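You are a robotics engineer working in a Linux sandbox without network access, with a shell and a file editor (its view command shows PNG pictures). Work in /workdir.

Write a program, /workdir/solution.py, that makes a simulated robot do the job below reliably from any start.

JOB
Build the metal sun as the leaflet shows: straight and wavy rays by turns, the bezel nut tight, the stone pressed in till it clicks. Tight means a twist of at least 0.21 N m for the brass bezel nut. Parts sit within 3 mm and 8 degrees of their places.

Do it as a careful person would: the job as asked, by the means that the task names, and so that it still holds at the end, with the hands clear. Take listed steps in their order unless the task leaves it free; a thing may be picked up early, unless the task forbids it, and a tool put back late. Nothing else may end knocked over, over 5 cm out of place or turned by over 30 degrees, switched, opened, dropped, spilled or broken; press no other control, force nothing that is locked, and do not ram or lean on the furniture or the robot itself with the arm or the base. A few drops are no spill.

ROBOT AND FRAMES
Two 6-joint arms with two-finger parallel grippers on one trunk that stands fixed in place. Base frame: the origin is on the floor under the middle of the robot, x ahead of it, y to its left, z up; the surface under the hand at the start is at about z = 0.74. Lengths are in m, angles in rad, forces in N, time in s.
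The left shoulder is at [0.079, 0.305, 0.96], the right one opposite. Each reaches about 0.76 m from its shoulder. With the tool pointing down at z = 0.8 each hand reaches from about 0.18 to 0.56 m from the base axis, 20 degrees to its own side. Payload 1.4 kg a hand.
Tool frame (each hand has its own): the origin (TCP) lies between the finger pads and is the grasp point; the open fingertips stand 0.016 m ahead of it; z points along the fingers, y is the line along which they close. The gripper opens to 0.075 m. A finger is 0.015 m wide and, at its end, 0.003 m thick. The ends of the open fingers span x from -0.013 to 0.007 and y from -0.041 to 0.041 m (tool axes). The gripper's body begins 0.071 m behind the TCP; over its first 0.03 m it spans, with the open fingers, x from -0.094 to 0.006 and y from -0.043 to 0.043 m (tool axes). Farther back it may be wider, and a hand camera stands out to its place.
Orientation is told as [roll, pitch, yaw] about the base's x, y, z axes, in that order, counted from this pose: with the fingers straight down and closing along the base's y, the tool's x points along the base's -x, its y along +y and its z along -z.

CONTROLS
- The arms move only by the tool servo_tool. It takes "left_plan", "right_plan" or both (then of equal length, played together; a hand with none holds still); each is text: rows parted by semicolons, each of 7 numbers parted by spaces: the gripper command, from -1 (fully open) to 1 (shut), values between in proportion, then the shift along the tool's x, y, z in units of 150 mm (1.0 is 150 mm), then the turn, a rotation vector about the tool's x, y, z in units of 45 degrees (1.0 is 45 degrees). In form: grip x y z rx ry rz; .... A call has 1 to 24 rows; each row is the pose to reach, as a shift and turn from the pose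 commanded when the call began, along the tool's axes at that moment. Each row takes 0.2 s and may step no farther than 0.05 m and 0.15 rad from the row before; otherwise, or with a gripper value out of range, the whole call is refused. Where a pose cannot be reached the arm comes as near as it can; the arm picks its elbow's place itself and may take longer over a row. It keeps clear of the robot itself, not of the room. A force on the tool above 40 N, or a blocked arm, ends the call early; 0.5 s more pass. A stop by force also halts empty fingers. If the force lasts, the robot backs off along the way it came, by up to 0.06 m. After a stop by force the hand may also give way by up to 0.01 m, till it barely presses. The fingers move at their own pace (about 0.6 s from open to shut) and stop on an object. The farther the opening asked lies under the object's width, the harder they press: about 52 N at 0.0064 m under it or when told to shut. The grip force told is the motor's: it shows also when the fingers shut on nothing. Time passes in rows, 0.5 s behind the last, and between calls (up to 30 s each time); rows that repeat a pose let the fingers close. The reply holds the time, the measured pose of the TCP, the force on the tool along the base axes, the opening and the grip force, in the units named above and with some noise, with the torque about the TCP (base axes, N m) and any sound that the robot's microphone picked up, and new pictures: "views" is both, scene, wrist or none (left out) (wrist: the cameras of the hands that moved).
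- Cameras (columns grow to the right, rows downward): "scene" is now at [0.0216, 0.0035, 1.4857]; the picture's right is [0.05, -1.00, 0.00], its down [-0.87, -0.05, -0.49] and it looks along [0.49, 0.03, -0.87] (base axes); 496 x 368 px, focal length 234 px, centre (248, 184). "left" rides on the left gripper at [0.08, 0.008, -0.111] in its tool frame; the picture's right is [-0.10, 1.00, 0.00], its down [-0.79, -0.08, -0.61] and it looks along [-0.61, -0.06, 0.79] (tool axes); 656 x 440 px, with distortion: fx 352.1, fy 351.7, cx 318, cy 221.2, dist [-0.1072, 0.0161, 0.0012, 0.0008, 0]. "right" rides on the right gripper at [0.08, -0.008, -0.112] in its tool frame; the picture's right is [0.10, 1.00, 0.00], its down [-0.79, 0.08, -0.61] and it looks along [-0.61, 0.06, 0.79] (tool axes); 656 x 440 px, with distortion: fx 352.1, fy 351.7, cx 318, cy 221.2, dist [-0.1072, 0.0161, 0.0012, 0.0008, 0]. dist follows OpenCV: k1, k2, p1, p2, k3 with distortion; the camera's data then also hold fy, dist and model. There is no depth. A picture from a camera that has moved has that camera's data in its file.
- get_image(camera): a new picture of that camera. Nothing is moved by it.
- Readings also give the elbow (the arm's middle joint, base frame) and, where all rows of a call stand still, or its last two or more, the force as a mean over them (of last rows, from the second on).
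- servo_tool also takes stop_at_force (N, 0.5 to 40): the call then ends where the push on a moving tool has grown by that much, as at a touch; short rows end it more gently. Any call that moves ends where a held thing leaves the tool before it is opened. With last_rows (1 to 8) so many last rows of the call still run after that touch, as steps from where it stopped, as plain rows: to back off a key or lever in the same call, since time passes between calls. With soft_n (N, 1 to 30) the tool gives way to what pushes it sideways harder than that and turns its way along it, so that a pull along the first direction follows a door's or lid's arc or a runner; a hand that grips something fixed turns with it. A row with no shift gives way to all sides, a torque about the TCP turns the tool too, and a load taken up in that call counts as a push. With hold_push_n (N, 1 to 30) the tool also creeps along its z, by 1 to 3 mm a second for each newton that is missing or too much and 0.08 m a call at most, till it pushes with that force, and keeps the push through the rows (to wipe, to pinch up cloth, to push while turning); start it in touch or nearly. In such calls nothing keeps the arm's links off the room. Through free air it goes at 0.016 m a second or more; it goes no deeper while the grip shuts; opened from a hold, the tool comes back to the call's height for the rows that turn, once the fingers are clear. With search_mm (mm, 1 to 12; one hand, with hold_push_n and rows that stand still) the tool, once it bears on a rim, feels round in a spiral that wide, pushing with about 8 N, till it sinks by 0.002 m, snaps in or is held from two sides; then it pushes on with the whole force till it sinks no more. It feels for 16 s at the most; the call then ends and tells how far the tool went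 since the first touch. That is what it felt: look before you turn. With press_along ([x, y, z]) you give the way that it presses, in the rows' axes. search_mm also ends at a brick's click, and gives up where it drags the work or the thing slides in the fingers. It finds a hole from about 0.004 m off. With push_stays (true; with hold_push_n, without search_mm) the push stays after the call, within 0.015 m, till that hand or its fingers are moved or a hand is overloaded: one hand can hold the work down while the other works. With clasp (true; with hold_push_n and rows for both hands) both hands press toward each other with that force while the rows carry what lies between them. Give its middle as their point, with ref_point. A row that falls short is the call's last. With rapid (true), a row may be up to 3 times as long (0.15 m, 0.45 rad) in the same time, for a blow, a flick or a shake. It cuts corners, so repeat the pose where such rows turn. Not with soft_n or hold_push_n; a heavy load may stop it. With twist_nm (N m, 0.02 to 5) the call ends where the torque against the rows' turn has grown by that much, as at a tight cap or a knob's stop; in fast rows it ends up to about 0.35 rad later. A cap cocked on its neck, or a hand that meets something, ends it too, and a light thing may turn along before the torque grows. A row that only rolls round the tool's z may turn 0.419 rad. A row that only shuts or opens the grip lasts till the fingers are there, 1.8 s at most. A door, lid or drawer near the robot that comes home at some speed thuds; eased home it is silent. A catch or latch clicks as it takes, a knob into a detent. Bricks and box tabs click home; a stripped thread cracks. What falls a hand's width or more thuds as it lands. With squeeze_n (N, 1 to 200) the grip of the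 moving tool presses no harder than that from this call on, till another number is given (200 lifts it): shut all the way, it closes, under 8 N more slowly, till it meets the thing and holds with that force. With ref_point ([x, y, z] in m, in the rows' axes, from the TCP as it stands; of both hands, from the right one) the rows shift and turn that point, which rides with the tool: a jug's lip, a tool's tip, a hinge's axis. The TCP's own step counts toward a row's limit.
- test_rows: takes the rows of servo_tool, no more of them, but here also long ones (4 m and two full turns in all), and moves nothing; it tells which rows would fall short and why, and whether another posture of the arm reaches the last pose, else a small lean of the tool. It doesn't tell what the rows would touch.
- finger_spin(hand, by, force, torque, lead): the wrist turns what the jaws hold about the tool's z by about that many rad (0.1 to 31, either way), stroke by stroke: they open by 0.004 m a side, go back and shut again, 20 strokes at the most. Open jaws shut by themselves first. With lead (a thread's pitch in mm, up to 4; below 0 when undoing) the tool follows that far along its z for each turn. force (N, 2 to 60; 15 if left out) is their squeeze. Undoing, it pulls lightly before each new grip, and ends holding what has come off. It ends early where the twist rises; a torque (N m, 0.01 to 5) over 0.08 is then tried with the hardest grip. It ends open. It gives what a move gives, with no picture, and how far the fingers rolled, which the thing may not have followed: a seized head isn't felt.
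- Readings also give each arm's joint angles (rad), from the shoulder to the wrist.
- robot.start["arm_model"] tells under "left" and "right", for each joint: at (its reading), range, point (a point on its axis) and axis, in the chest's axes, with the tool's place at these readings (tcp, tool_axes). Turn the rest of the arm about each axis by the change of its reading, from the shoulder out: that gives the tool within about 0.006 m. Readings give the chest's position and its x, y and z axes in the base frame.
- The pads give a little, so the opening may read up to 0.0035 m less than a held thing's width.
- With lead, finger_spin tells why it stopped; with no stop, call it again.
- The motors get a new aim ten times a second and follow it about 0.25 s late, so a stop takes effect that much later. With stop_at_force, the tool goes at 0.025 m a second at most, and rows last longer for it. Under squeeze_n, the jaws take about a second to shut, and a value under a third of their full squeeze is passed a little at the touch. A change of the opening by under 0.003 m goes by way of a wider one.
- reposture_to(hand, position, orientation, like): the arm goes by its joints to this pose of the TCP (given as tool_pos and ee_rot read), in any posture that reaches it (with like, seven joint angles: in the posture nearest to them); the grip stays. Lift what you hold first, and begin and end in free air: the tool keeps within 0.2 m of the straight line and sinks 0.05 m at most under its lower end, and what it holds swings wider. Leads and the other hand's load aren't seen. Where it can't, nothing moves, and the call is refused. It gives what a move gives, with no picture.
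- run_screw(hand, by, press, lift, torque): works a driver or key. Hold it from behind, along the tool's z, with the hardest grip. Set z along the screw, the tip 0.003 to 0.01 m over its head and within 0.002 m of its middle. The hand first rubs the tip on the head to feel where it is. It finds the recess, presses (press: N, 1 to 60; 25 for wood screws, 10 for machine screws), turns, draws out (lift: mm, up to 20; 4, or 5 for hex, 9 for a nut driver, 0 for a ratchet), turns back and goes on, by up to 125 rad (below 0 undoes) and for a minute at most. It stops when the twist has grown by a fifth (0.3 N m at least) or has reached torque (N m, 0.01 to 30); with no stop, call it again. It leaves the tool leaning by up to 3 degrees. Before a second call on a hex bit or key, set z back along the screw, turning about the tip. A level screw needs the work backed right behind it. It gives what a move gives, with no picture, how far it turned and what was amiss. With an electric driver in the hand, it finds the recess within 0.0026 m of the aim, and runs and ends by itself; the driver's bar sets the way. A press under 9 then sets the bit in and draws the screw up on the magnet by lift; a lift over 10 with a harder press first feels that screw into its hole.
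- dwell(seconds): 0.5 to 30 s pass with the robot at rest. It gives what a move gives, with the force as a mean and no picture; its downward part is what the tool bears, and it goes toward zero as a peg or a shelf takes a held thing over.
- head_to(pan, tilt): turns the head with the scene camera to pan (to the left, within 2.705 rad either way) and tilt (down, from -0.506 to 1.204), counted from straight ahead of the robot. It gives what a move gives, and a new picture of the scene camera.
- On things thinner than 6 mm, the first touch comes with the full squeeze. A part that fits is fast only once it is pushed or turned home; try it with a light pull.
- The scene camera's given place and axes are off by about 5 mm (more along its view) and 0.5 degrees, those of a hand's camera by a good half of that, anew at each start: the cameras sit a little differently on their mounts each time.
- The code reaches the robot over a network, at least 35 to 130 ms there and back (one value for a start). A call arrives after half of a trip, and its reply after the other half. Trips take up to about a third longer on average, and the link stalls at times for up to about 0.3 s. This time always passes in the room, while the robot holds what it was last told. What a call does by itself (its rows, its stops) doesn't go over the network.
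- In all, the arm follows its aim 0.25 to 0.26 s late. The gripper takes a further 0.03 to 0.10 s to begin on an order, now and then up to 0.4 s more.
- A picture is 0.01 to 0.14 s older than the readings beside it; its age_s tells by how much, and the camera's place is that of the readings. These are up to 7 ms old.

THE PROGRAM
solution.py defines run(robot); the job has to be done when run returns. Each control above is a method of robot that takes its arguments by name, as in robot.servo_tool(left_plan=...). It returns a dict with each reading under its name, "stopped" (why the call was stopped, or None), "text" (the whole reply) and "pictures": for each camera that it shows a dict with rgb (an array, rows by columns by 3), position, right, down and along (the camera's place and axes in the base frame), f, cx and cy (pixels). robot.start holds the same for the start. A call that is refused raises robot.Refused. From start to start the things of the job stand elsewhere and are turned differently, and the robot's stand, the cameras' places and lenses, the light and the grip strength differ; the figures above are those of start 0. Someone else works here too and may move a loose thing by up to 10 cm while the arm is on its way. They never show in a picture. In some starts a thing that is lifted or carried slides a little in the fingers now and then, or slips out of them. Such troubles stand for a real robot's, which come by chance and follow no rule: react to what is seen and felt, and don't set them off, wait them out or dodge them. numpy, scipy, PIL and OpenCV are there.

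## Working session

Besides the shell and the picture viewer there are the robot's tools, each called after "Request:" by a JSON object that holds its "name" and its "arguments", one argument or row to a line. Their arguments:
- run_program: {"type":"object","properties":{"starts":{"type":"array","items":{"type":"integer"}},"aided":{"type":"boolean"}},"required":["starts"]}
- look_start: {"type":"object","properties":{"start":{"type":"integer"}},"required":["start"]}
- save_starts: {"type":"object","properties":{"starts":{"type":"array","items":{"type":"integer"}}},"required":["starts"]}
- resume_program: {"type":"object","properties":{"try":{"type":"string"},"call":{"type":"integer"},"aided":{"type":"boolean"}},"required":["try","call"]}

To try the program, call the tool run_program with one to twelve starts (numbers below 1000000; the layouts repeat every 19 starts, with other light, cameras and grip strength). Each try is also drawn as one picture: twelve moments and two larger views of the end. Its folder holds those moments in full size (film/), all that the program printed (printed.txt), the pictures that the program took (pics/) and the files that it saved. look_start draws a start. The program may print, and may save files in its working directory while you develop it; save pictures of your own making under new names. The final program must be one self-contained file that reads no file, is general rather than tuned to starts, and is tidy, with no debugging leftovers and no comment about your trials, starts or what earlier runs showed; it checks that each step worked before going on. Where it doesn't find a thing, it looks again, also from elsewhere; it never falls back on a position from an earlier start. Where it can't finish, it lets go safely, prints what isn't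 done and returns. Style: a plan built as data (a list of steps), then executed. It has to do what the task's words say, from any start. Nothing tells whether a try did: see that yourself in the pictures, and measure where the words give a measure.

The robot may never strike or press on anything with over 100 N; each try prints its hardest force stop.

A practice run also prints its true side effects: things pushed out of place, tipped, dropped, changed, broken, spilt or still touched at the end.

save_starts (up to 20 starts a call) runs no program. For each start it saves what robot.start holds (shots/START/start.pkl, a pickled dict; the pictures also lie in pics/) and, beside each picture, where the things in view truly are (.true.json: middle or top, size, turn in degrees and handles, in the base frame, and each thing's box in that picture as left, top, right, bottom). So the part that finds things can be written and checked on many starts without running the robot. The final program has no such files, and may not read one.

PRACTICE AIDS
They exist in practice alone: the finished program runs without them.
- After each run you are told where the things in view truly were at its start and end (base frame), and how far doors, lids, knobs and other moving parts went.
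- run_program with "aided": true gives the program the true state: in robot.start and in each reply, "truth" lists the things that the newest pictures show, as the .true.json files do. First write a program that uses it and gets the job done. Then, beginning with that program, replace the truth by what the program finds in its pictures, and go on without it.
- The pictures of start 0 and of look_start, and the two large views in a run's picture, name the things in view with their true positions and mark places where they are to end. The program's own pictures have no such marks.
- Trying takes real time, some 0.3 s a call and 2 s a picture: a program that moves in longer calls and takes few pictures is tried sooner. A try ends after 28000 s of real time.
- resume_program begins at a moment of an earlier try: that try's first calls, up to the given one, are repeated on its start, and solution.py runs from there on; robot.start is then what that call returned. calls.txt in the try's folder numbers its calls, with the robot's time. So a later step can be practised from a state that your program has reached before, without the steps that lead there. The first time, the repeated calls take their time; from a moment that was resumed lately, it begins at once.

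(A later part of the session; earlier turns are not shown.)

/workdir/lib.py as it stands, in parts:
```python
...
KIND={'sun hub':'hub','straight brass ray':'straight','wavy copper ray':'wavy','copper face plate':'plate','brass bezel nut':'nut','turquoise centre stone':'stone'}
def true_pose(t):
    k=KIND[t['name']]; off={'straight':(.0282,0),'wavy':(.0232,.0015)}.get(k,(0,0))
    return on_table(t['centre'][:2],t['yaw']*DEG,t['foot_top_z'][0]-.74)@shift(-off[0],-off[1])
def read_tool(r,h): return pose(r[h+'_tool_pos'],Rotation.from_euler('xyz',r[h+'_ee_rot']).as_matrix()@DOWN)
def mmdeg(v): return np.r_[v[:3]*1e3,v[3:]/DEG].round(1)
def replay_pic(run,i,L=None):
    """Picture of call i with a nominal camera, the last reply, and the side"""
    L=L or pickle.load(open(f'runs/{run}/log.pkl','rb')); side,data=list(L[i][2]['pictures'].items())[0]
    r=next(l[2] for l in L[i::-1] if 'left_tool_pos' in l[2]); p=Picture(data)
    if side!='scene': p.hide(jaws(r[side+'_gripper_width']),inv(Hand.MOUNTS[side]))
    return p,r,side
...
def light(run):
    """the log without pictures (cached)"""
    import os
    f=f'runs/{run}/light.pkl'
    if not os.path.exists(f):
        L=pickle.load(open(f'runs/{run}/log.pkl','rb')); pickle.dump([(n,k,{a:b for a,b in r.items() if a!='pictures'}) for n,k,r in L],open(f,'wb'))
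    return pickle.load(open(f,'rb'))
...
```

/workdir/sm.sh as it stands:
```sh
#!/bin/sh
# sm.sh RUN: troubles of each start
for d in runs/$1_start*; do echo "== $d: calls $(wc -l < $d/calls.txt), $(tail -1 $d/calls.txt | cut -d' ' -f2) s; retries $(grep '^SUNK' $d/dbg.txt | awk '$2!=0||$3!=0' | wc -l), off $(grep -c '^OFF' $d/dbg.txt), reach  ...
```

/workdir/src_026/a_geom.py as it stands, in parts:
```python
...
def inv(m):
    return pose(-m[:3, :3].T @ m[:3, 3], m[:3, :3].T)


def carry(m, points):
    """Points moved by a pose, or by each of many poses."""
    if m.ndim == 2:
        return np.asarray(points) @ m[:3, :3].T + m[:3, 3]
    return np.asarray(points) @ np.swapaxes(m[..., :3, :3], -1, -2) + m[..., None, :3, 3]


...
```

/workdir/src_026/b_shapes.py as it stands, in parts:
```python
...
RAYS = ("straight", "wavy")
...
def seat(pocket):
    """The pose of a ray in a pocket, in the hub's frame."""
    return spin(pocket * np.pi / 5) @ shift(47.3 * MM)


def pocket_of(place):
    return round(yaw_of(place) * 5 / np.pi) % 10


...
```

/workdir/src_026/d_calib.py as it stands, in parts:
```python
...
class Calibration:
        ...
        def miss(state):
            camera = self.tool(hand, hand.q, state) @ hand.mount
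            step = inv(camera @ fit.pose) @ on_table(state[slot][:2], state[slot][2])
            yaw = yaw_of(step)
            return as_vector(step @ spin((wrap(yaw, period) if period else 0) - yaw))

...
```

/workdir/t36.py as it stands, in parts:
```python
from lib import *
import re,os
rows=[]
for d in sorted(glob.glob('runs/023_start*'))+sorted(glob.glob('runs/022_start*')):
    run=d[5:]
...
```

Request:
{"name": "run_program", "arguments": {
  "starts": [27,29,30,20,22,24,28,32,34,36,37,33],
  "aided": true
}}

```text
start 27: the program ran to its end; ended at 2448 s after 1074 calls; force stops 0; side effects: none; picture: runs/026_start27/film.png
truly, at the start (base frame, m): sun hub middle [0.419, 0.101, 0.754], turned -171.0 degrees; straight brass ray middle [0.377, 0.363, 0.745], turned -16.0 degrees; wavy copper ray middle [0.61, -0.097, 0.745], turned -73.0 degrees; straight brass ray middle [0.427, -0.032, 0.745], turned 89.0 degrees; wavy copper ray middle [0.428, 0.261, 0.745], turned -66.0 degrees; straight brass ray middle [0.533, 0.37, 0.745], turned 87.0 degrees; wavy copper ray middle [0.313, -0.133, 0.745], turned -112.0 degrees; straight brass ray middle [0.585, 0.033, 0.745], turned -33.0 degrees; wavy copper ray middle [0.56, 0.212, 0.745], turned -151.0 degrees; straight brass ray middle [0.472, 0.408, 0.745], turned -83.0 degrees; wavy copper ray middle [0.514, 0.05, 0.745], turned -88.0 degrees; copper face plate middle [0.724, 0.453, 0.747], turned -142.0 degrees; brass bezel nut middle [0.384, -0.118, 0.748], turned -2.0 degrees; turquoise centre stone middle [0.438, -0.287, 0.748], turned -143.0 degrees
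truly, at the end (base frame, m): sun hub middle [0.441, 0.214, 0.754], turned 1.0 degrees; straight brass ray middle [0.467, 0.144, 0.745], turned -68.0 degrees; wavy copper ray middle [0.371, 0.21, 0.745], turned -177.0 degrees; straight brass ray middle [0.379, 0.256, 0.745], turned 147.0 degrees; wavy copper ray middle [0.5, 0.176, 0.745], turned -33.0 degrees; straight brass ray middle [0.517, 0.216, 0.745], turned 3.0 degrees; wavy copper ray middle [0.423, 0.146, 0.745], turned -104.0 degrees; straight brass ray middle [0.382, 0.167, 0.745], turned -140.0 degrees; wavy copper ray middle [0.497, 0.258, 0.745], turned 38.0 degrees; straight brass ray middle [0.463, 0.287, 0.745], turned 74.0 degrees; wavy copper ray middle [0.416, 0.28, 0.745], turned 111.0 degrees; copper face plate middle [0.44, 0.214, 0.755], turned 33.0 degrees; brass bezel nut middle [0.441, 0.214, 0.769], turned -6.0 degrees; turquoise centre stone middle [0.441, 0.214, 0.781], turned 93.0 degrees
truly, parts that move: teal mailer lid flap turns from 90 (shut) to 0 (open) degrees: -0 at the start, -0 to -0 on the way, -0 at the end
Trouble (put a straight ray into pocket 5): the straight ray has slipped out of the fingers.
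The sun is built: the nut is tightened with 0.34 N m, and the stone has clicked.

start 29: the program ran to its end; ended at 1907 s after 941 calls; force stops 0; side effects: none; picture: runs/026_start29/film.png
truly, at the start (base frame, m): sun hub middle [0.597, 0.027, 0.754], turned 102.0 degrees; straight brass ray middle [0.362, 0.295, 0.745], turned 52.0 degrees; wavy copper ray middle [0.587, -0.155, 0.745], turned -75.0 degrees; straight brass ray middle [0.432, -0.201, 0.745], turned -97.0 degrees; wavy copper ray middle [0.486, 0.117, 0.745], turned 22.0 degrees; straight brass ray middle [0.611, 0.242, 0.745], turned 57.0 degrees; wavy copper ray middle [0.347, -0.065, 0.745], turned 138.0 degrees; straight brass ray middle [0.606, -0.268, 0.745], turned 138.0 degrees; wavy copper ray middle [0.609, 0.148, 0.745], turned 140.0 degrees; straight brass ray middle [0.463, 0.278, 0.745], turned -1.0 degrees; wavy copper ray middle [0.513, -0.117, 0.745], turned -70.0 degrees; copper face plate middle [0.59, 0.469, 0.747], turned 53.0 degrees; brass bezel nut middle [0.491, -0.326, 0.748], turned 50.0 degrees; turquoise centre stone middle [0.494, -0.237, 0.748], turned -89.0 degrees; polish tin middle [0.47, 0.725, 0.748], turned -98.0 degrees
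truly, at the end (base frame, m): sun hub middle [0.411, -0.374, 0.754], turned 5.0 degrees; straight brass ray middle [0.396, -0.448, 0.745], turned -101.0 degrees; wavy copper ray middle [0.35, -0.34, 0.745], turned 150.0 degrees; straight brass ray middle [0.477, -0.413, 0.745], turned -30.0 degrees; wavy copper ray middle [0.36, -0.422, 0.745], turned -137.0 degrees; straight brass ray middle [0.38, -0.305, 0.745], turned 114.0 degrees; wavy copper ray middle [0.481, -0.366, 0.745], turned 7.0 degrees; straight brass ray middle [0.468, -0.324, 0.745], turned 42.0 degrees; wavy copper ray middle [0.44, -0.438, 0.745], turned -64.0 degrees; straight brass ray middle [0.336, -0.382, 0.745], turned -174.0 degrees; wavy copper ray middle [0.425, -0.305, 0.745], turned 79.0 degrees; copper face plate middle [0.411, -0.374, 0.755], turned -51.0 degrees; brass bezel nut middle [0.411, -0.374, 0.769], turned -25.0 degrees; turquoise centre stone middle [0.411, -0.374, 0.781], turned 96.0 degrees
truly, parts that move: teal mailer lid flap turns from 90 (shut) to 0 (open) degrees: -0 at the start, -0 to -0 on the way, -0 at the end
Trouble (put a straight ray into pocket 7): the straight ray doesn't go into its place.
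The sun is built: the nut is tightened with 0.38 N m, and the stone has clicked.

start 30: the program ran to its end; ended at 1575 s after 773 calls; force stops 0; side effects: none; picture: runs/026_start30/film.png
truly, at the start (base frame, m): sun hub middle [0.436, -0.035, 0.754], turned -37.0 degrees; straight brass ray middle [0.283, 0.008, 0.745], turned -6.0 degrees; wavy copper ray middle [0.426, -0.325, 0.745], turned -179.0 degrees; straight brass ray middle [0.275, -0.279, 0.745], turned 13.0 degrees; wavy copper ray middle [0.418, 0.235, 0.745], turned 81.0 degrees; straight brass ray middle [0.399, 0.092, 0.745], turned -7.0 degrees; wavy copper ray middle [0.303, -0.149, 0.745], turned 41.0 degrees; straight brass ray middle [0.546, -0.3, 0.745], turned 93.0 degrees; wavy copper ray middle [0.531, 0.231, 0.745], turned 84.0 degrees; straight brass ray middle [0.313, 0.097, 0.745], turned 82.0 degrees; wavy copper ray middle [0.475, -0.177, 0.745], turned 73.0 degrees; copper face plate middle [0.341, 0.393, 0.747], turned 139.0 degrees; brass bezel nut middle [0.294, -0.364, 0.748], turned -173.0 degrees; turquoise centre stone middle [0.409, -0.268, 0.748], turned -74.0 degrees; polish tin middle [0.37, 0.675, 0.748], turned -98.0 degrees
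truly, at the end (base frame, m): sun hub middle [0.466, -0.141, 0.754], turned 109.0 degrees; straight brass ray middle [0.441, -0.07, 0.745], turned 110.0 degrees; wavy copper ray middle [0.485, -0.074, 0.745], turned 74.0 degrees; straight brass ray middle [0.391, -0.144, 0.745], turned -177.0 degrees; wavy copper ray middle [0.411, -0.185, 0.745], turned -141.0 degrees; straight brass ray middle [0.526, -0.095, 0.745], turned 38.0 degrees; wavy copper ray middle [0.491, -0.207, 0.745], turned -69.0 degrees; straight brass ray middle [0.445, -0.213, 0.745], turned -105.0 degrees; wavy copper ray middle [0.407, -0.103, 0.745], turned 147.0 degrees; straight brass ray middle [0.528, -0.184, 0.745], turned -33.0 degrees; wavy copper ray middle [0.536, -0.138, 0.745], turned 3.0 degrees; copper face plate middle [0.466, -0.141, 0.755], turned 177.0 degrees; brass bezel nut middle [0.466, -0.141, 0.769], turned 126.0 degrees; turquoise centre stone middle [0.466, -0.141, 0.781], turned 143.0 degrees; polish tin middle [0.37, 0.675, 0.748], turned -98.0 degrees
truly, parts that move: teal mailer lid flap turns from 90 (shut) to 0 (open) degrees: -0 at the start, -0 to -0 on the way, -0 at the end
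The sun is built: the nut is tightened with 0.35 N m, and the stone has clicked.

start 20: the program ran to its end; ended at 3135 s after 1398 calls; force stops 0; side effects: none; picture: runs/026_start20/film.png
truly, at the start (base frame, m): sun hub middle [0.452, -0.028, 0.754], turned 58.0 degrees; straight brass ray middle [0.543, 0.252, 0.745], turned -95.0 degrees; wavy copper ray middle [0.624, -0.157, 0.745], turned -68.0 degrees; straight brass ray middle [0.507, -0.261, 0.745], turned -90.0 degrees; wavy copper ray middle [0.419, 0.079, 0.745], turned -13.0 degrees; straight brass ray middle [0.602, 0.214, 0.745], turned 107.0 degrees; wavy copper ray middle [0.425, -0.347, 0.745], turned -154.0 degrees; straight brass ray middle [0.634, -0.041, 0.745], turned -56.0 degrees; wavy copper ray middle [0.692, 0.15, 0.745], turned 103.0 degrees; straight brass ray middle [0.586, 0.073, 0.745], turned 1.0 degrees; wavy copper ray middle [0.524, -0.129, 0.745], turned 5.0 degrees; copper face plate middle [0.421, 0.32, 0.747], turned -13.0 degrees; brass bezel nut middle [0.509, -0.409, 0.748], turned 141.0 degrees; turquoise centre stone middle [0.681, -0.306, 0.748], turned 167.0 degrees; polish tin middle [0.52, 0.675, 0.748], turned -98.0 degrees
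truly, at the end (base frame, m): sun hub middle [0.565, -0.353, 0.754], turned 0.0 degrees; straight brass ray middle [0.627, -0.309, 0.745], turned 35.0 degrees; wavy copper ray middle [0.509, -0.395, 0.745], turned -144.0 degrees; straight brass ray middle [0.542, -0.425, 0.745], turned -108.0 degrees; wavy copper ray middle [0.636, -0.353, 0.745], turned -1.0 degrees; straight brass ray middle [0.628, -0.398, 0.745], turned -36.0 degrees; wavy copper ray middle [0.508, -0.313, 0.745], turned 144.0 degrees; straight brass ray middle [0.49, -0.354, 0.745], turned -179.0 degrees; wavy copper ray middle [0.587, -0.285, 0.745], turned 71.0 degrees; straight brass ray middle [0.542, -0.282, 0.745], turned 108.0 degrees; wavy copper ray middle [0.588, -0.42, 0.745], turned -72.0 degrees; copper face plate middle [0.565, -0.352, 0.755], turned 41.0 degrees; brass bezel nut middle [0.565, -0.353, 0.776], turned -31.0 degrees; turquoise centre stone middle [0.427, -0.236, 0.748], turned 113.0 degrees
Trouble (put a straight ray into pocket 5): the straight ray has slipped out of the fingers.
Trouble (put a straight ray into pocket 5): the straight ray has slipped out of the fingers.
Trouble (put a straight ray into pocket 5): the fingers didn't close on the straight ray.
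Trouble (put a straight ray into pocket 5): the straight ray has slipped out of the fingers.
Trouble (put a straight ray into pocket 5): the sun isn't where it was.
Trouble (put a straight ray into pocket 5): the straight ray has slipped out of the fingers.
Trouble (put a straight ray into pocket 5): the fingers didn't close on the straight ray.
Trouble (put a straight ray into pocket 5): the fingers didn't close on the straight ray.
Trouble (put a straight ray into pocket 5): the sun isn't where it was.
Trouble (put a straight ray into pocket 5): the straight ray has slipped out of the fingers.
Trouble (put a straight ray into pocket 5): not seated: straight ray, straight ray.
Trouble (start the bezel nut on the stud): a pose is out of the right arm's reach.
Trouble (screw the bezel nut tight): a pose is out of the right arm's reach.
Trouble (screw the bezel nut tight): a pose is out of the right arm's reach.
Trouble (screw the bezel nut tight): a pose is out of the right arm's reach.
Trouble (screw the bezel nut tight): a pose is out of the right arm's reach.
Trouble (screw the bezel nut tight): a pose is out of the right arm's reach.
Trouble (screw the bezel nut tight): a pose is out of the right arm's reach.
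Trouble (screw the bezel nut tight): a pose is out of the right arm's reach.
Trouble (screw the bezel nut tight): a pose is out of the right arm's reach.
Trouble (screw the bezel nut tight): a pose is out of the right arm's reach.
Trouble (screw the bezel nut tight): a pose is out of the right arm's reach.
Trouble (screw the bezel nut tight): a pose is out of the right arm's reach.
Trouble (screw the bezel nut tight): a pose is out of the right arm's reach.
Trouble (screw the bezel nut tight): a pose is out of the right arm's reach.
Trouble (screw the bezel nut tight): a pose is out of the right arm's reach.
Not done: screw the bezel nut tight; set the stone on the bezel; press the stone in till it clicks; look the finished sun over.

start 22: the program ran to its end; ended at 1726 s after 806 calls; force stops 0; side effects: none; picture: runs/026_start22/film.png
truly, at the start (base frame, m): sun hub middle [0.475, 0.182, 0.754], turned -80.0 degrees; straight brass ray middle [0.354, 0.332, 0.745], turned 97.0 degrees; wavy copper ray middle [0.549, -0.134, 0.745], turned -10.0 degrees; straight brass ray middle [0.354, 0.007, 0.745], turned 66.0 degrees; wavy copper ray middle [0.474, 0.381, 0.745], turned 88.0 degrees; straight brass ray middle [0.593, 0.361, 0.745], turned -153.0 degrees; wavy copper ray middle [0.434, -0.089, 0.745], turned 18.0 degrees; straight brass ray middle [0.564, -0.022, 0.745], turned 157.0 degrees; wavy copper ray middle [0.626, 0.217, 0.745], turned 77.0 degrees; straight brass ray middle [0.485, 0.273, 0.745], turned 17.0 degrees; wavy copper ray middle [0.595, 0.075, 0.745], turned -27.0 degrees; copper face plate middle [0.472, 0.504, 0.747], turned -42.0 degrees; brass bezel nut middle [0.419, -0.157, 0.748], turned 159.0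 degrees; turquoise centre stone middle [0.447, -0.24, 0.748], turned -113.0 degrees
truly, at the end (base frame, m): sun hub middle [0.416, 0.133, 0.754], turned 61.0 degrees; straight brass ray middle [0.349, 0.1, 0.745], turned -153.0 degrees; wavy copper ray middle [0.347, 0.144, 0.745], turned 171.0 degrees; straight brass ray middle [0.427, 0.058, 0.745], turned -81.0 degrees; wavy copper ray middle [0.466, 0.083, 0.745], turned -45.0 degrees; straight brass ray middle [0.452, 0.2, 0.745], turned 62.0 degrees; wavy copper ray middle [0.406, 0.203, 0.745], turned 99.0 degrees; straight brass ray middle [0.364, 0.187, 0.745], turned 135.0 degrees; wavy copper ray middle [0.384, 0.071, 0.745], turned -117.0 degrees; straight brass ray middle [0.49, 0.12, 0.745], turned -9.0 degrees; wavy copper ray middle [0.48, 0.164, 0.745], turned 27.0 degrees; copper face plate middle [0.416, 0.132, 0.755], turned -114.0 degrees; brass bezel nut middle [0.416, 0.133, 0.769], turned 87.0 degrees; turquoise centre stone middle [0.416, 0.133, 0.781], turned 110.0 degrees
truly, parts that move: teal mailer lid flap turns from 90 (shut) to 0 (open) degrees: -0 at the start, -0 to -0 on the way, -0 at the end
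The sun is built: the nut is tightened with 0.34 N m, and the stone has clicked.

start 24: the program ran to its end; ended at 2296 s after 1192 calls; force stops 0; side effects: none; picture: runs/026_start24/film.png
truly, at the start (base frame, m): sun hub middle [0.591, 0.013, 0.754], turned -148.0 degrees; straight brass ray middle [0.419, 0.306, 0.745], turned 99.0 degrees; wavy copper ray middle [0.565, -0.117, 0.745], turned -105.0 degrees; straight brass ray middle [0.352, -0.128, 0.745], turned -109.0 degrees; wavy copper ray middle [0.406, 0.144, 0.745], turned 11.0 degrees; straight brass ray middle [0.539, 0.296, 0.745], turned 97.0 degrees; wavy copper ray middle [0.432, -0.036, 0.745], turned 18.0 degrees; straight brass ray middle [0.617, -0.181, 0.745], turned 83.0 degrees; wavy copper ray middle [0.646, 0.267, 0.745], turned 178.0 degrees; straight brass ray middle [0.449, 0.043, 0.745], turned -20.0 degrees; wavy copper ray middle [0.423, -0.135, 0.745], turned -85.0 degrees; copper face plate middle [0.493, 0.493, 0.747], turned 2.0 degrees; brass bezel nut middle [0.611, -0.292, 0.748], turned -17.0 degrees; turquoise centre stone middle [0.488, -0.186, 0.748], turned 118.0 degrees
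truly, at the end (base frame, m): sun hub middle [0.431, -0.32, 0.754], turned -130.0 degrees; straight brass ray middle [0.502, -0.348, 0.745], turned -21.0 degrees; wavy copper ray middle [0.366, -0.295, 0.745], turned 159.0 degrees; straight brass ray middle [0.391, -0.256, 0.745], turned 123.0 degrees; wavy copper ray middle [0.47, -0.378, 0.745], turned -56.0 degrees; straight brass ray middle [0.427, -0.394, 0.745], turned -92.0 degrees; wavy copper ray middle [0.388, -0.374, 0.745], turned -128.0 degrees; straight brass ray middle [0.48, -0.261, 0.745], turned 50.0 degrees; wavy copper ray middle [0.501, -0.301, 0.745], turned 14.0 degrees; straight brass ray middle [0.359, -0.339, 0.745], turned -164.0 degrees; wavy copper ray middle [0.435, -0.248, 0.745], turned 87.0 degrees; copper face plate middle [0.431, -0.319, 0.755], turned 76.0 degrees; brass bezel nut middle [0.431, -0.32, 0.769], turned -45.0 degrees; turquoise centre stone middle [0.431, -0.32, 0.781], turned 141.0 degrees
truly, parts that move: teal mailer lid flap turns from 90 (shut) to 0 (open) degrees: -0 at the start, -0 to -0 on the way, -0 at the end
Trouble (put a straight ray into pocket 1): the straight ray has slipped out of the fingers.
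Trouble (put a straight ray into pocket 3): the straight ray doesn't go into its place.
Trouble (put a straight ray into pocket 3): the straight ray doesn't go into its place.
Trouble (put a straight ray into pocket 3): the straight ray doesn't go into its place.
Trouble (start the bezel nut on the stud): the bezel nut has slipped out of the fingers.
The sun is built: the nut is tightened with 0.34 N m, and the stone has clicked.

start 28: the program ran to its end; ended at 1803 s after 890 calls; force stops 0; side effects: none; picture: runs/026_start28/film.png
truly, at the start (base frame, m): sun hub middle [0.564, -0.085, 0.754], turned 171.0 degrees; straight brass ray middle [0.418, 0.264, 0.745], turned 50.0 degrees; wavy copper ray middle [0.555, -0.222, 0.745], turned 103.0 degrees; straight brass ray middle [0.471, -0.033, 0.745], turned 93.0 degrees; wavy copper ray middle [0.341, 0.062, 0.745], turned 73.0 degrees; straight brass ray middle [0.612, 0.207, 0.745], turned -124.0 degrees; wavy copper ray middle [0.442, -0.149, 0.745], turned -2.0 degrees; straight brass ray middle [0.669, -0.074, 0.745], turned -63.0 degrees; wavy copper ray middle [0.519, 0.118, 0.745], turned -52.0 degrees; straight brass ray middle [0.4, -0.023, 0.745], turned 106.0 degrees; wavy copper ray middle [0.498, -0.23, 0.745], turned -90.0 degrees; copper face plate middle [0.604, 0.415, 0.747], turned 134.0 degrees; brass bezel nut middle [0.374, -0.209, 0.748], turned -133.0 degrees; turquoise centre stone middle [0.529, -0.366, 0.748], turned -56.0 degrees
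truly, at the end (base frame, m): sun hub middle [0.434, -0.39, 0.754], turned 92.0 degrees; straight brass ray middle [0.393, -0.453, 0.745], turned -122.0 degrees; wavy copper ray middle [0.389, -0.335, 0.745], turned 129.0 degrees; straight brass ray middle [0.506, -0.364, 0.745], turned 21.0 degrees; wavy copper ray middle [0.369, -0.416, 0.745], turned -158.0 degrees; straight brass ray middle [0.362, -0.37, 0.745], turned 166.0 degrees; wavy copper ray middle [0.473, -0.33, 0.745], turned 57.0 degrees; straight brass ray middle [0.431, -0.314, 0.745], turned 93.0 degrees; wavy copper ray middle [0.439, -0.46, 0.745], turned -86.0 degrees; straight brass ray middle [0.481, -0.448, 0.745], turned -50.0 degrees; wavy copper ray middle [0.502, -0.408, 0.745], turned -14.0 degrees; copper face plate middle [0.434, -0.389, 0.755], turned 172.0 degrees; brass bezel nut middle [0.434, -0.39, 0.769], turned 92.0 degrees; turquoise centre stone middle [0.434, -0.39, 0.781], turned -1.0 degrees; polish tin middle [0.47, 0.675, 0.748], turned -98.0 degrees
The sun is built: the nut is tightened with 0.37 N m, and the stone has clicked.

start 32: the program ran to its end; ended at 1937 s after 947 calls; force stops 0; side effects: none; picture: runs/026_start32/film.png
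truly, at the start (base frame, m): sun hub middle [0.621, -0.13, 0.754], turned -89.0 degrees; straight brass ray middle [0.47, -0.061, 0.745], turned -30.0 degrees; wavy copper ray middle [0.593, -0.256, 0.745], turned -90.0 degrees; straight brass ray middle [0.508, -0.155, 0.745], turned 103.0 degrees; wavy copper ray middle [0.521, 0.175, 0.745], turned -68.0 degrees; straight brass ray middle [0.598, 0.172, 0.745], turned 74.0 degrees; wavy copper ray middle [0.364, -0.19, 0.745], turned 19.0 degrees; straight brass ray middle [0.707, -0.237, 0.745], turned -73.0 degrees; wavy copper ray middle [0.591, 0.026, 0.745], turned -59.0 degrees; straight brass ray middle [0.478, 0.04, 0.745], turned 20.0 degrees; wavy copper ray middle [0.531, -0.307, 0.745], turned -119.0 degrees; copper face plate middle [0.406, 0.176, 0.747], turned -101.0 degrees; brass bezel nut middle [0.457, -0.402, 0.748], turned 39.0 degrees; turquoise centre stone middle [0.697, -0.408, 0.748], turned -71.0 degrees; polish tin middle [0.52, 0.625, 0.748], turned -98.0 degrees
truly, at the end (base frame, m): sun hub middle [0.494, -0.373, 0.754], turned -121.0 degrees; straight brass ray middle [0.444, -0.316, 0.745], turned 132.0 degrees; wavy copper ray middle [0.425, -0.359, 0.745], turned 168.0 degrees; straight brass ray middle [0.533, -0.307, 0.745], turned 60.0 degrees; wavy copper ray middle [0.558, -0.344, 0.745], turned 25.0 degrees; straight brass ray middle [0.567, -0.389, 0.745], turned -11.0 degrees; wavy copper ray middle [0.46, -0.434, 0.745], turned -119.0 degrees; straight brass ray middle [0.425, -0.403, 0.745], turned -156.0 degrees; wavy copper ray middle [0.541, -0.424, 0.745], turned -47.0 degrees; straight brass ray middle [0.501, -0.448, 0.745], turned -83.0 degrees;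 wavy copper ray middle [0.486, -0.302, 0.745], turned 96.0 degrees; copper face plate middle [0.494, -0.372, 0.755], turned 13.0 degrees; brass bezel nut middle [0.494, -0.373, 0.769], turned 166.0 degrees; turquoise centre stone middle [0.494, -0.373, 0.781], turned -101.0 degrees; polish tin middle [0.52, 0.625, 0.748], turned -98.0 degrees
Trouble (set the hub where it can be worked on): the hub has slipped out of the fingers.
Trouble (put a wavy ray into pocket 2): the wavy ray has slipped out of the fingers.
The sun is built: the nut is tightened with 0.36 N m, and the stone has clicked.

start 34: the program ran to its end; ended at 2182 s after 1014 calls; force stops 0; side effects: none; picture: runs/026_start34/film.png
truly, at the start (base frame, m): sun hub middle [0.369, 0.044, 0.754], turned 100.0 degrees; straight brass ray middle [0.303, 0.175, 0.745], turned 88.0 degrees; wavy copper ray middle [0.467, -0.196, 0.745], turned -152.0 degrees; straight brass ray middle [0.401, -0.082, 0.745], turned -88.0 degrees; wavy copper ray middle [0.398, 0.245, 0.745], turned 75.0 degrees; straight brass ray middle [0.491, 0.162, 0.745], turned 15.0 degrees; wavy copper ray middle [0.322, -0.096, 0.745], turned -99.0 degrees; straight brass ray middle [0.576, -0.123, 0.745], turned -84.0 degrees; wavy copper ray middle [0.581, 0.071, 0.745], turned 150.0 degrees; straight brass ray middle [0.468, 0.261, 0.745], turned -114.0 degrees; wavy copper ray middle [0.499, -0.033, 0.745], turned 125.0 degrees; copper face plate middle [0.605, 0.281, 0.747], turned 133.0 degrees; brass bezel nut middle [0.347, -0.302, 0.748], turned -24.0 degrees; turquoise centre stone middle [0.426, -0.347, 0.748], turned -59.0 degrees; leaflet middle [0.776, -0.098, 0.873], turned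 -103.0 degrees
truly, at the end (base frame, m): sun hub middle [0.381, 0.383, 0.754], turned -3.0 degrees; straight brass ray middle [0.321, 0.431, 0.745], turned 141.0 degrees; wavy copper ray middle [0.436, 0.34, 0.745], turned -37.0 degrees; straight brass ray middle [0.317, 0.341, 0.745], turned -146.0 degrees; wavy copper ray middle [0.438, 0.423, 0.745], turned 35.0 degrees; straight brass ray middle [0.456, 0.38, 0.745], turned -1.0 degrees; wavy copper ray middle [0.361, 0.451, 0.745], turned 107.0 degrees; straight brass ray middle [0.401, 0.311, 0.745], turned -73.0 degrees; wavy copper ray middle [0.309, 0.386, 0.745], turned 178.0 degrees; straight brass ray middle [0.407, 0.454, 0.745], turned 71.0 degrees; wavy copper ray middle [0.357, 0.317, 0.745], turned -109.0 degrees; copper face plate middle [0.381, 0.383, 0.755], turned -155.0 degrees; brass bezel nut middle [0.381, 0.383, 0.769], turned -174.0 degrees; turquoise centre stone middle [0.381, 0.383, 0.781], turned 8.0 degrees; polish tin middle [0.42, 0.675, 0.748], turned -98.0 degrees
truly, parts that move: teal mailer lid flap turns from 90 (shut) to 0 (open) degrees: -0 at the start, -0 to -0 on the way, -0 at the end
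Trouble (put a straight ray into pocket 3): the straight ray has slipped out of the fingers.
Trouble (put a straight ray into pocket 7): the straight ray has slipped out of the fingers.
Trouble (put the face plate on): the face plate has slipped out of the fingers.
Trouble (start the bezel nut on the stud): the bezel nut has slipped out of the fingers.
The sun is built: the nut is tightened with 0.36 N m, and the stone has clicked.

start 36: the program ran to its end; ended at 2602 s after 1138 calls; force stops 0; side effects: none; picture: runs/026_start36/film.png
truly, at the start (base frame, m): sun hub middle [0.503, 0.105, 0.754], turned -124.0 degrees; straight brass ray middle [0.419, 0.41, 0.745], turned 58.0 degrees; wavy copper ray middle [0.611, -0.085, 0.745], turned -83.0 degrees; straight brass ray middle [0.421, -0.059, 0.745], turned -81.0 degrees; wavy copper ray middle [0.417, 0.279, 0.745], turned -180.0 degrees; straight brass ray middle [0.507, 0.344, 0.745], turned -87.0 degrees; wavy copper ray middle [0.376, 0.049, 0.745], turned -57.0 degrees; straight brass ray middle [0.703, -0.103, 0.745], turned 35.0 degrees; wavy copper ray middle [0.62, 0.363, 0.745], turned 128.0 degrees; straight brass ray middle [0.415, 0.225, 0.745], turned 12.0 degrees; wavy copper ray middle [0.622, 0.032, 0.745], turned -70.0 degrees; copper face plate middle [0.556, 0.539, 0.747], turned -81.0 degrees; brass bezel nut middle [0.412, -0.154, 0.748], turned 67.0 degrees; turquoise centre stone middle [0.483, -0.153, 0.748], turned 11.0 degrees
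truly, at the end (base frame, m): sun hub middle [0.48, 0.142, 0.754], turned 45.0 degrees; straight brass ray middle [0.469, 0.067, 0.745], turned -97.0 degrees; wavy copper ray middle [0.417, 0.172, 0.745], turned 154.0 degrees; straight brass ray middle [0.548, 0.107, 0.745], turned -26.0 degrees; wavy copper ray middle [0.513, 0.079, 0.745], turned -62.0 degrees; straight brass ray middle [0.406, 0.128, 0.745], turned -169.0 degrees; wavy copper ray middle [0.432, 0.09, 0.745], turned -133.0 degrees; straight brass ray middle [0.444, 0.208, 0.745], turned 119.0 degrees; wavy copper ray middle [0.489, 0.212, 0.745], turned 82.0 degrees; straight brass ray middle [0.533, 0.196, 0.745], turned 46.0 degrees; wavy copper ray middle [0.55, 0.154, 0.745], turned 10.0 degrees; copper face plate middle [0.48, 0.141, 0.755], turned -127.0 degrees; brass bezel nut middle [0.48, 0.142, 0.769], turned 39.0 degrees; turquoise centre stone middle [0.48, 0.142, 0.781], turned 132.0 degrees
truly, parts that move: teal mailer lid flap turns from 90 (shut) to 0 (open) degrees: -0 at the start, -0 to -0 on the way, -0 at the end
Trouble (set the hub where it can be worked on): the stone has been moved.
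Trouble (put a straight ray into pocket 3): a place on the table can't be looked at.
Trouble (put a straight ray into pocket 3): a place on the table can't be looked at.
Trouble (put a straight ray into pocket 3): a place on the table can't be looked at.
Trouble (put a straight ray into pocket 3): a place on the table can't be looked at.
Trouble (put a straight ray into pocket 3): a place on the table can't be looked at.
Trouble (put a straight ray into pocket 3): the stone has been moved.
Trouble (put a straight ray into pocket 5): the wavy ray lies out of reach.
Trouble (put a straight ray into pocket 5): the wavy ray lies out of reach.
Trouble (put a straight ray into pocket 5): the wavy ray lies out of reach.
Trouble (put a straight ray into pocket 5): the wavy ray lies out of reach.
Trouble (put a straight ray into pocket 5): the wavy ray lies out of reach.
Trouble (put a straight ray into pocket 9): the stone has been moved.
Trouble (put a straight ray into pocket 9): the stone has slipped out of the fingers.
Trouble (put a straight ray into pocket 9): the right arm was stopped in row 1 (right hand): the held thing left the tool; the commanded pose is now the measured one.
The sun is built: the nut is tightened with 0.34 N m, and the stone has clicked.

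start 37: the program ran to its end; ended at 2103 s after 1015 calls; force stops 1, the hardest at 40 N; side effects: none; picture: runs/026_start37/film.png
truly, at the start (base frame, m): sun hub middle [0.5, -0.019, 0.754], turned 137.0 degrees; straight brass ray middle [0.322, 0.185, 0.745], turned 146.0 degrees; wavy copper ray middle [0.608, -0.212, 0.745], turned -72.0 degrees; straight brass ray middle [0.375, -0.146, 0.745], turned -100.0 degrees; wavy copper ray middle [0.318, 0.064, 0.745], turned 51.0 degrees; straight brass ray middle [0.544, 0.215, 0.745], turned -69.0 degrees; wavy copper ray middle [0.369, -0.259, 0.745], turned 69.0 degrees; straight brass ray middle [0.601, -0.06, 0.745], turned 103.0 degrees; wavy copper ray middle [0.644, 0.265, 0.745], turned -99.0 degrees; straight brass ray middle [0.485, 0.16, 0.745], turned 94.0 degrees; wavy copper ray middle [0.443, -0.219, 0.745], turned -106.0 degrees; copper face plate middle [0.374, 0.361, 0.747], turned -152.0 degrees; brass bezel nut middle [0.387, -0.42, 0.748], turned -65.0 degrees; polish tin middle [0.42, 0.675, 0.748], turned -98.0 degrees
truly, at the end (base frame, m): sun hub middle [0.437, -0.403, 0.754], turned -91.0 degrees; straight brass ray middle [0.483, -0.342, 0.745], turned 54.0 degrees; wavy copper ray middle [0.479, -0.459, 0.745], turned -53.0 degrees; straight brass ray middle [0.366, -0.426, 0.745], turned -161.0 degrees; wavy copper ray middle [0.504, -0.38, 0.745], turned 19.0 degrees; straight brass ray middle [0.393, -0.342, 0.745], turned 127.0 degrees; wavy copper ray middle [0.397, -0.46, 0.745], turned -125.0 degrees; straight brass ray middle [0.438, -0.478, 0.745], turned -89.0 degrees; wavy copper ray middle [0.37, -0.383, 0.745], turned 163.0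 degrees; straight brass ray middle [0.51, -0.427, 0.745], turned -18.0 degrees; wavy copper ray middle [0.437, -0.332, 0.745], turned 90.0 degrees; copper face plate middle [0.438, -0.403, 0.755], turned -82.0 degrees; brass bezel nut middle [0.437, -0.403, 0.769], turned -136.0 degrees; turquoise centre stone middle [0.437, -0.403, 0.781], turned -177.0 degrees; polish tin middle [0.42, 0.675, 0.748], turned -98.0 degrees
truly, parts that move: teal mailer lid flap turns from 90 (shut) to 0 (open) degrees: -0 at the start, -0 to -0 on the way, -0 at the end
Trouble (put a straight ray into pocket 9): the straight ray has slipped out of the fingers.
Trouble (put a straight ray into pocket 9): the straight ray doesn't go into its place.
Trouble (put a wavy ray into pocket 10): the wavy ray has slipped out of the fingers.
Trouble (start the bezel nut on the stud): the right arm was stopped in row 6 (right hand): the force on the tool passed its limit at 40 N (the readings are from after the stop); the commanded pose is now the measured one.
Trouble (start the bezel nut on the stud): the bezel nut isn't where it should be.
Trouble (start the bezel nut on the stud): the fingers didn't close on the bezel nut.
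The sun is built: the nut is tightened with 0.34 N m, and the stone has clicked.

start 33: the program ran to its end; ended at 3148 s after 1207 calls; force stops 0; side effects: none; picture: runs/026_start33/film.png
truly, at the start (base frame, m): sun hub middle [0.551, 0.164, 0.754], turned -120.0 degrees; straight brass ray middle [0.436, 0.437, 0.745], turned 16.0 degrees; wavy copper ray middle [0.644, -0.068, 0.745], turned -105.0 degrees; straight brass ray middle [0.431, -0.026, 0.745], turned 161.0 degrees; wavy copper ray middle [0.441, 0.344, 0.745], turned 115.0 degrees; straight brass ray middle [0.647, 0.43, 0.745], turned -121.0 degrees; wavy copper ray middle [0.424, 0.113, 0.745], turned -138.0 degrees; straight brass ray middle [0.632, 0.037, 0.745], turned 105.0 degrees; wavy copper ray middle [0.688, 0.207, 0.745], turned 92.0 degrees; straight brass ray middle [0.556, 0.332, 0.745], turned 47.0 degrees; wavy copper ray middle [0.456, 0.039, 0.745], turned -165.0 degrees; copper face plate middle [0.533, 0.577, 0.747], turned 60.0 degrees; brass bezel nut middle [0.422, -0.206, 0.748], turned -135.0 degrees; turquoise centre stone middle [0.691, -0.191, 0.748], turned -125.0 degrees
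truly, at the end (base frame, m): sun hub middle [0.501, 0.293, 0.754], turned 33.0 degrees; straight brass ray middle [0.528, 0.363, 0.745], turned 70.0 degrees; wavy copper ray middle [0.559, -0.102, 0.745], turned -100.0 degrees; straight brass ray middle [0.438, 0.251, 0.745], turned -146.0 degrees; wavy copper ray middle [0.51, 0.476, 0.745], turned -41.0 degrees; straight brass ray middle [0.419, 0.481, 0.745], turned -91.0 degrees; wavy copper ray middle [0.424, 0.113, 0.745], turned -138.0 degrees; straight brass ray middle [0.531, 0.051, 0.745], turned 103.0 degrees; wavy copper ray middle [0.513, 0.124, 0.745], turned 18.0 degrees; straight brass ray middle [0.442, 0.339, 0.745], turned 142.0 degrees; wavy copper ray middle [0.456, 0.039, 0.745], turned -165.0 degrees; copper face plate middle [0.533, 0.577, 0.747], turned 60.0 degrees; brass bezel nut middle [0.422, -0.206, 0.748], turned -135.0 degrees
truly, parts that move: teal mailer lid flap turns from 90 (shut) to 0 (open) degrees: -0 at the start, -0 to -0 on the way, -0 at the end
Trouble (set the hub where it can be worked on): the hub has been moved.
Trouble (put a straight ray into pocket 5): the straight ray has slipped out of the fingers.
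Trouble (put a straight ray into pocket 7): the straight ray has slipped out of the fingers.
Trouble (put a straight ray into pocket 7): not found lying ready: straight ray.
Trouble (put a straight ray into pocket 7): not found lying ready: straight ray.
Trouble (put a straight ray into pocket 7): not found lying ready: straight ray.
Trouble (put a straight ray into pocket 7): not found lying ready: straight ray.
Trouble (put a straight ray into pocket 7): not found lying ready: straight ray.
Trouble (put a straight ray into pocket 7): not found lying ready: straight ray.
Trouble (put a straight ray into pocket 7): not found lying ready: straight ray.
Trouble (put a straight ray into pocket 7): not found lying ready: straight ray.
Trouble (put a straight ray into pocket 7): not found lying ready: straight ray.
Trouble (put a straight ray into pocket 7): not found lying ready: straight ray.
Trouble (put a straight ray into pocket 7): not found lying ready: straight ray.
Trouble (put a straight ray into pocket 7): not found lying ready: straight ray.
Trouble (put a straight ray into pocket 7): not found lying ready: straight ray.
Not done: put a straight ray into pocket 7; put a straight ray into pocket 9; put a wavy ray into pocket 2; put a wavy ray into pocket 4; put a wavy ray into pocket 6; put a wavy ray into pocket 8; put a wavy ray into pocket 10; put the face plate on; start the bezel nut on the stud; screw the bezel nut tight; set the stone on the bezel; press the stone in till it clicks; look the finished sun over.
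```

```bash
cd /workdir
sed -i "s#sorted(glob.glob('runs/023_start\*'))+sorted(glob.glob('runs/022_start\*'))#sorted(glob.glob('runs/%s_start*'%sys.argv[1]))#; s/^import re,os/import re,os,sys/" t36.py; ./py t36.py 026; sh sm.sh 026 | grep ==
```

```text
026_start20 256 straight 0 0.4 0.0 0.0 left 4.3 r 47.5 y -0.5 thought 47.9 [0.5 0.1 0.  0.  0.  0.2]
026_start24 186 straight 0 0.4 -0.6 0.0 left 8.1 r 45.9 y 0.1 thought 46.7 [ 2.1  0.1 -0.2 -0.  -0.  -0. ]
026_start24 198 straight 0 0.4 0.5 0.0 left 2.3 r 45.9 y -0.6 thought 47.4 [ 2.4  0.1 -0.  -0.   0.   0. ]
026_start24 210 straight 0 0.4 0.0 0.9 left 7.5 r 46.4 y 1.5 thought 47.2 [ 2.4  0.1 -0.  -0.   0.  -0.1]
026_start24 229 straight 0 0.4 0.0 -0.9 left 7.0 r 46.4 y -2.1 thought 47.8 [ 2.3  0.1 -0.  -0.   0.  -0. ]
026_start24 277 straight 12 0.4 0.0 0.0 left 8.6 r 44.5 y 0.4 thought 47.1 [ 2.   0.2 -0.1  0.   0.   0.1]
026_start24 296 straight 12 0.4 -0.6 0.0 left 9.8 r 42.8 y 0.9 thought 46.3 [1.1 0.3 1.7 0.3 3.5 0. ]
026_start24 311 straight 12 0.4 0.5 0.0 left 8.4 r 45.6 y 1.5 thought 48.7 [1.1 0.3 2.  0.4 4.3 0. ]
026_start24 347 straight 12 0.4 0.0 0.9 left 7.2 r 45.0 y 1.3 thought 47.6 [ 2.1  0.  -0.1  0.   0.   0.4]
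026_start24 365 straight 12 0.4 0.0 -0.9 left 3.8 r 46.4 y 0.9 thought 48.1 [-0.7 -0.3  0.7 -1.8  1.3  0.3]
026_start24 399 straight 0 0.4 0.0 0.0 left 2.3 r 47.3 y 0.3 thought 47.4 [ 0.4  0.1  0.1 -0.   0.  -0.1]
026_start24 415 straight 0 0.4 -0.6 0.0 left 7.9 r 46.4 y -2.8 thought 46.9 [ 0.4  0.2  0.1 -0.   0.  -0.2]
026_start24 455 straight 0 0.4 0.0 0.9 left 2.4 r 48.1 y -0.3 thought 48.0 [ 0.4  0.1  0.1 -0.   0.  -0.2]
026_start24 472 straight 0 0.4 0.0 -0.9 left 7.4 r 46.9 y -1.3 thought 47.8 [ 0.8  0.2 -0.   0.   0.  -0.2]
026_start24 548 straight 0 0.4 0.0 0.0 left 7.9 r 45.8 y -0.7 thought 46.5 [ 0.8  0.1  0.1 -0.   0.   0. ]
026_start28 564 wavy 0 0.0 0.0 0.0 left 3.2 r 45.4 y 0.3 thought 47.2 [-0.9  0.7 -0.1 -0.   0.1 -2.4]
026_start28 581 wavy 0 0.0 -0.6 0.0 left 6.2 r 45.4 y 0.3 thought 46.1 [-0.8  0.7 -0.2 -0.   0.2 -2.4]
026_start29 264 straight 0 0.4 0.0 0.0 left 8.4 r 46.3 y -0.1 thought 47.0 [ 1.1  0.6 -0.4  0.  -0.1 -0.6]
026_start29 278 straight 0 0.4 -0.6 0.0 left 8.8 r 45.4 y 0.0 thought 46.9 [ 1.4  0.5  0.9  0.1  1.1 -0.1]
026_start29 293 straight 0 0.4 0.5 0.0 left 2.7 r 47.3 y -0.2 thought 48.4 [ 1.3  0.5  1.6  0.3  2.8 -0. ]
026_start29 312 straight 0 0.4 0.0 0.9 left 9.3 r 45.5 y 1.0 thought 47.5 [ 1.6  0.6  1.1  0.3  0.4 -0. ]
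026_start29 328 straight 0 0.4 0.0 -0.9 left 9.1 r 46.3 y -0.1 thought 47.5 [ 1.5  0.5  1.   0.3  1.1 -0. ]
026_start29 552 wavy 0 0.4 0.0 0.0 left 7.8 r 46.8 y -1.2 thought 47.3 [ 0.7 -0.7 -1.4  0.5 -1.5  2.7]
026_start30 141 straight 0 0.0 0.0 0.0 left 5.2 r 47.3 y 0.6 thought 48.1 [ 1.  -0.1  0.2  0.  -0.1  0.1]
026_start33 276 straight 0 0.4 0.0 0.0 left 2.8 r 46.7 y 0.1 thought 48.0 [ 1.3 -0.2  0.2 -0.   0.  -0.1]
026_start33 288 straight 0 0.4 -0.6 0.0 left 8.0 r 45.9 y 0.7 thought 46.4 [ 1.2 -0.1  0.2 -0.   0.  -0.2]
026_start33 296 straight 0 0.4 0.5 0.0 left 2.7 r 47.5 y -0.4 thought 48.6 [ 1.3 -0.2  0.2 -0.   0.  -0.1]
026_start33 308 straight 0 0.4 0.0 0.9 left 2.5 r 46.7 y 0.1 thought 47.8 [ 1.2 -0.1  0.1 -0.   0.  -0.2]
026_start36 145 straight 0 0.4 0.0 0.0 left 7.5 r 45.6 y 0.1 thought 46.7 [-0.2  0.   0.  -0.  -0.   0. ]
026_start36 153 straight 0 0.4 -0.6 0.0 left 8.2 r 45.6 y 0.1 thought 46.4 [-0.1  0.   0.  -0.  -0.   0. ]
026_start36 737 wavy 0 0.0 0.0 0.0 left 2.3 r 48.0 y -0.0 thought 48.1 [-0.7  0.3 -0.6  0.   0.3 -0.8]
026_start37 322 straight 12 0.4 0.0 0.0 left 7.1 r 45.7 y 0.7 thought 48.1 [ 1.9  0.4 -0.   0.   0.  -0.5]
026_start37 336 straight 12 0.4 -0.6 0.0 left 6.0 r 45.0 y -0.1 thought 47.8 [ 2.5  0.5 -0.1  0.   0.  -0.3]
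026_start37 349 straight 12 0.4 0.5 0.0 left 6.7 r 45.0 y -0.1 thought 48.3 [ 2.5  0.4 -0.1 -0.   0.  -0.2]
026_start37 363 straight 12 0.4 0.0 0.9 left 7.0 r 44.9 y 1.3 thought 48.0 [ 2.5  0.5 -0.1 -0.   0.  -0.2]
026_start37 388 straight 12 0.4 0.0 -0.9 left 6.5 r 45.8 y -0.8 thought 48.6 [ 2.5  0.4 -0.1  0.   0.  -0.1]
44.0 1 1
44.5 1 1
45.0 7 7
45.5 10 9
46.0 18 6
46.5 36 4
47.0 37 4
47.5 27 1
48.0 12 2
48.5 0 0
49.0 0 0
49.5 0 0
50.0 1 0
50.5 0 0
0 0 37 1 true-thought -0.35 0.46
0 1 39 3 true-thought -0.57 0.47
0.4 0 55 31 true-thought -1.0 0.98
0.4 1 20 1 true-thought -0.91 0.45
== runs/026_start20: calls 1398, 3134.7 s; retries 0, off 0, reach 0
== runs/026_start22: calls 806, 1726.0 s; retries 0, off 0, reach 0
== runs/026_start24: calls 1192, 2296.4 s; retries 13, off 0, reach 0
== runs/026_start27: calls 1074, 2447.9 s; retries 0, off 0, reach 0
== runs/026_start28: calls 890, 1802.7 s; retries 2, off 0, reach 0
== runs/026_start29: calls 941, 1906.9 s; retries 5, off 0, reach 0
== runs/026_start30: calls 773, 1574.8 s; retries 1, off 0, reach 0
== runs/026_start32: calls 947, 1937.3 s; retries 0, off 0, reach 0
== runs/026_start33: calls 1207, 3148.3 s; retries 4, off 0, reach 0
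== runs/026_start34: calls 1014, 2181.7 s; retries 0, off 0, reach 0
== runs/026_start36: calls 1138, 2601.7 s; retries 3, off 0, reach 5
== runs/026_start37: calls 1015, 2102.8 s; retries 4, off 0, reach 4
```

```bash
cd /workdir && cat > t36.py <<'E'
from lib import *
import re,os,sys
rows=[]
for d in sum((sorted(glob.glob('runs/%s_start*'%r)) for r in sys.argv[1:]),[]):
    run=d[5:]
    try: L=light(run)
    except Exception as e: continue
    pic=None; aim=47.7 if run<'026' else 46.8
    for line in open(d+'/dbg.txt'):
        if line.startswith('# pic'): pic=int(line.split()[2])
        if line.startswith('take'): tk=line.split()
        if line.startswith('MISS'): miss=np.array(line[6:-2].split(),float)
        if line.startswith('held'): held=np.array(line[line.index('[')+1:line.index(']')].split(),float)
        if line.startswith('SUNK') and tk[2] in RAYS and pic<len(L)-1:
            w=line.split(); x,y,h,s=map(float,w[1:5]); T=L[pic][2]['truth']; side={'l':'left','r':'right'}[tk[1]]
            hub=[t for t in T if KIND.get(t['name'])=='hub']; ray=[t for t in T if KIND.get(t['name'])==tk[2] and t['centre'][2]>.749]
            if hub and ray:
                P=true_pose(ray[0]); m=inv(true_pose(hub[0]))@P; m=inv(seat(pocket_of(m)))@m
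                a=next(l[2] for l in L[pic::-1] if 'left_tool_pos' in l[2]); b=L[pic+1][2]
                drift=P[:3,:3].T@(np.array(b[side+'_tool_pos'])-a[side+'_tool_pos'])*1e3
                rows.append(dict(run=run,pic=pic,kind=tk[2],lean=int(tk[3]),B=float(tk[4])>0,x=x,y=y,left=h-s,h=h,trueh=(ray[0]['centre'][2]-.745)*1e3,r=m[0,3]*1e3+47.3,dy=carry(m,[-.007,0,0])[1]*1e3,thought=miss[0]+aim+x,held=held,drift=drift,F=b[side+'_force'][2]))
pickle.dump(rows,open('v/ins.pkl','wb'))
for B in 0,1:
    for k in RAYS:
        R=[r for r in rows if r['B']==B and r['kind']==k]; g=lambda n:np.array([r[n] for r in R]); ok=g('left')<3.2
        print('B' if B else 'A',k,len(R),'left hist',np.histogram(g('left'),[-9,-1,0,.5,1,1.5,2,2.5,3,3.5,4,5,6,20])[0])
        print('   true-thought r',np.percentile(g('r')-g('thought'),[5,25,50,75,95]).round(1),'h-trueh',np.percentile(g('h')-g('trueh'),[5,25,50,75,95]).round(1),'drift',np.percentile(g('drift')[ok,0],[5,50,95]).round(1),np.percentile(g('drift')[ok,1],[5,50,95]).round(1))
        print('   ',' '.join('%.1f:%d/%d/%d'%(lo,((g('r')>=lo)&(g('r')<lo+.5)&(g('left')>5.9)).sum(),((g('r')>=lo)&(g('r')<lo+.5)&~ok&(g('left')<=5.9)).sum(),((g('r')>=lo)&(g('r')<lo+.5)).sum()) for lo in np.arange(44.5,50.5,.5)))
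E
./py t36.py 022 023 026
```

```text
A straight 120 left hist [ 1 68 36 10  2  0  0  0  0  0  1  2  0]
   true-thought r [-0.   0.3  0.6  0.9  1.5] h-trueh [-0.9 -0.5 -0.2  0.1  0.5] drift [-0.6  0.1  0.9] [-0.6  0.   0.6]
    44.5:0/0/0 45.0:0/0/0 45.5:0/0/0 46.0:0/0/4 46.5:0/0/9 47.0:0/1/18 47.5:0/1/31 48.0:0/0/32 48.5:0/0/16 49.0:0/0/6 49.5:0/0/3 50.0:0/1/1
A wavy 136 left hist [ 1 64 37 16  1  1  2  0  2  2  5  4  1]
   true-thought r [-0.4  0.1  0.6  0.8  1.3] h-trueh [-0.9 -0.5 -0.2  0.   0.4] drift [-0.6  0.   1. ] [-0.6 -0.   0.7]
    44.5:0/0/0 45.0:1/0/2 45.5:0/0/0 46.0:0/0/5 46.5:0/0/13 47.0:0/0/17 47.5:0/2/33 48.0:0/1/29 48.5:0/1/19 49.0:0/5/13 49.5:0/0/2 50.0:0/2/2
B straight 94 left hist [ 3 30 14  2  5  3  4  4  0  3  4  0 22]
   true-thought r [-1.9 -0.3  0.1  0.7  1.5] h-trueh [-1.3 -0.4  0.4  1.9  3.5] drift [-1.  -0.2  0.6] [-0.4  0.   0.5]
    44.5:1/0/1 45.0:5/0/5 45.5:8/0/9 46.0:5/1/9 46.5:1/0/15 47.0:0/1/13 47.5:0/0/13 48.0:0/2/15 48.5:0/2/5 49.0:0/0/3 49.5:0/0/1 50.0:0/1/2
B wavy 54 left hist [ 3 22 14  8  1  2  0  0  0  2  0  1  1]
   true-thought r [-0.4 -0.   0.4  0.7  1.3] h-trueh [-1.2 -0.8 -0.5 -0.1  0.3] drift [-0.9 -0.2  0.4] [-0.7 -0.   0.5]
    44.5:0/0/0 45.0:0/0/0 45.5:0/0/1 46.0:0/0/3 46.5:1/0/6 47.0:0/0/10 47.5:0/0/14 48.0:0/0/9 48.5:0/1/8 49.0:0/1/2 49.5:0/1/1 50.0:0/0/0
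```

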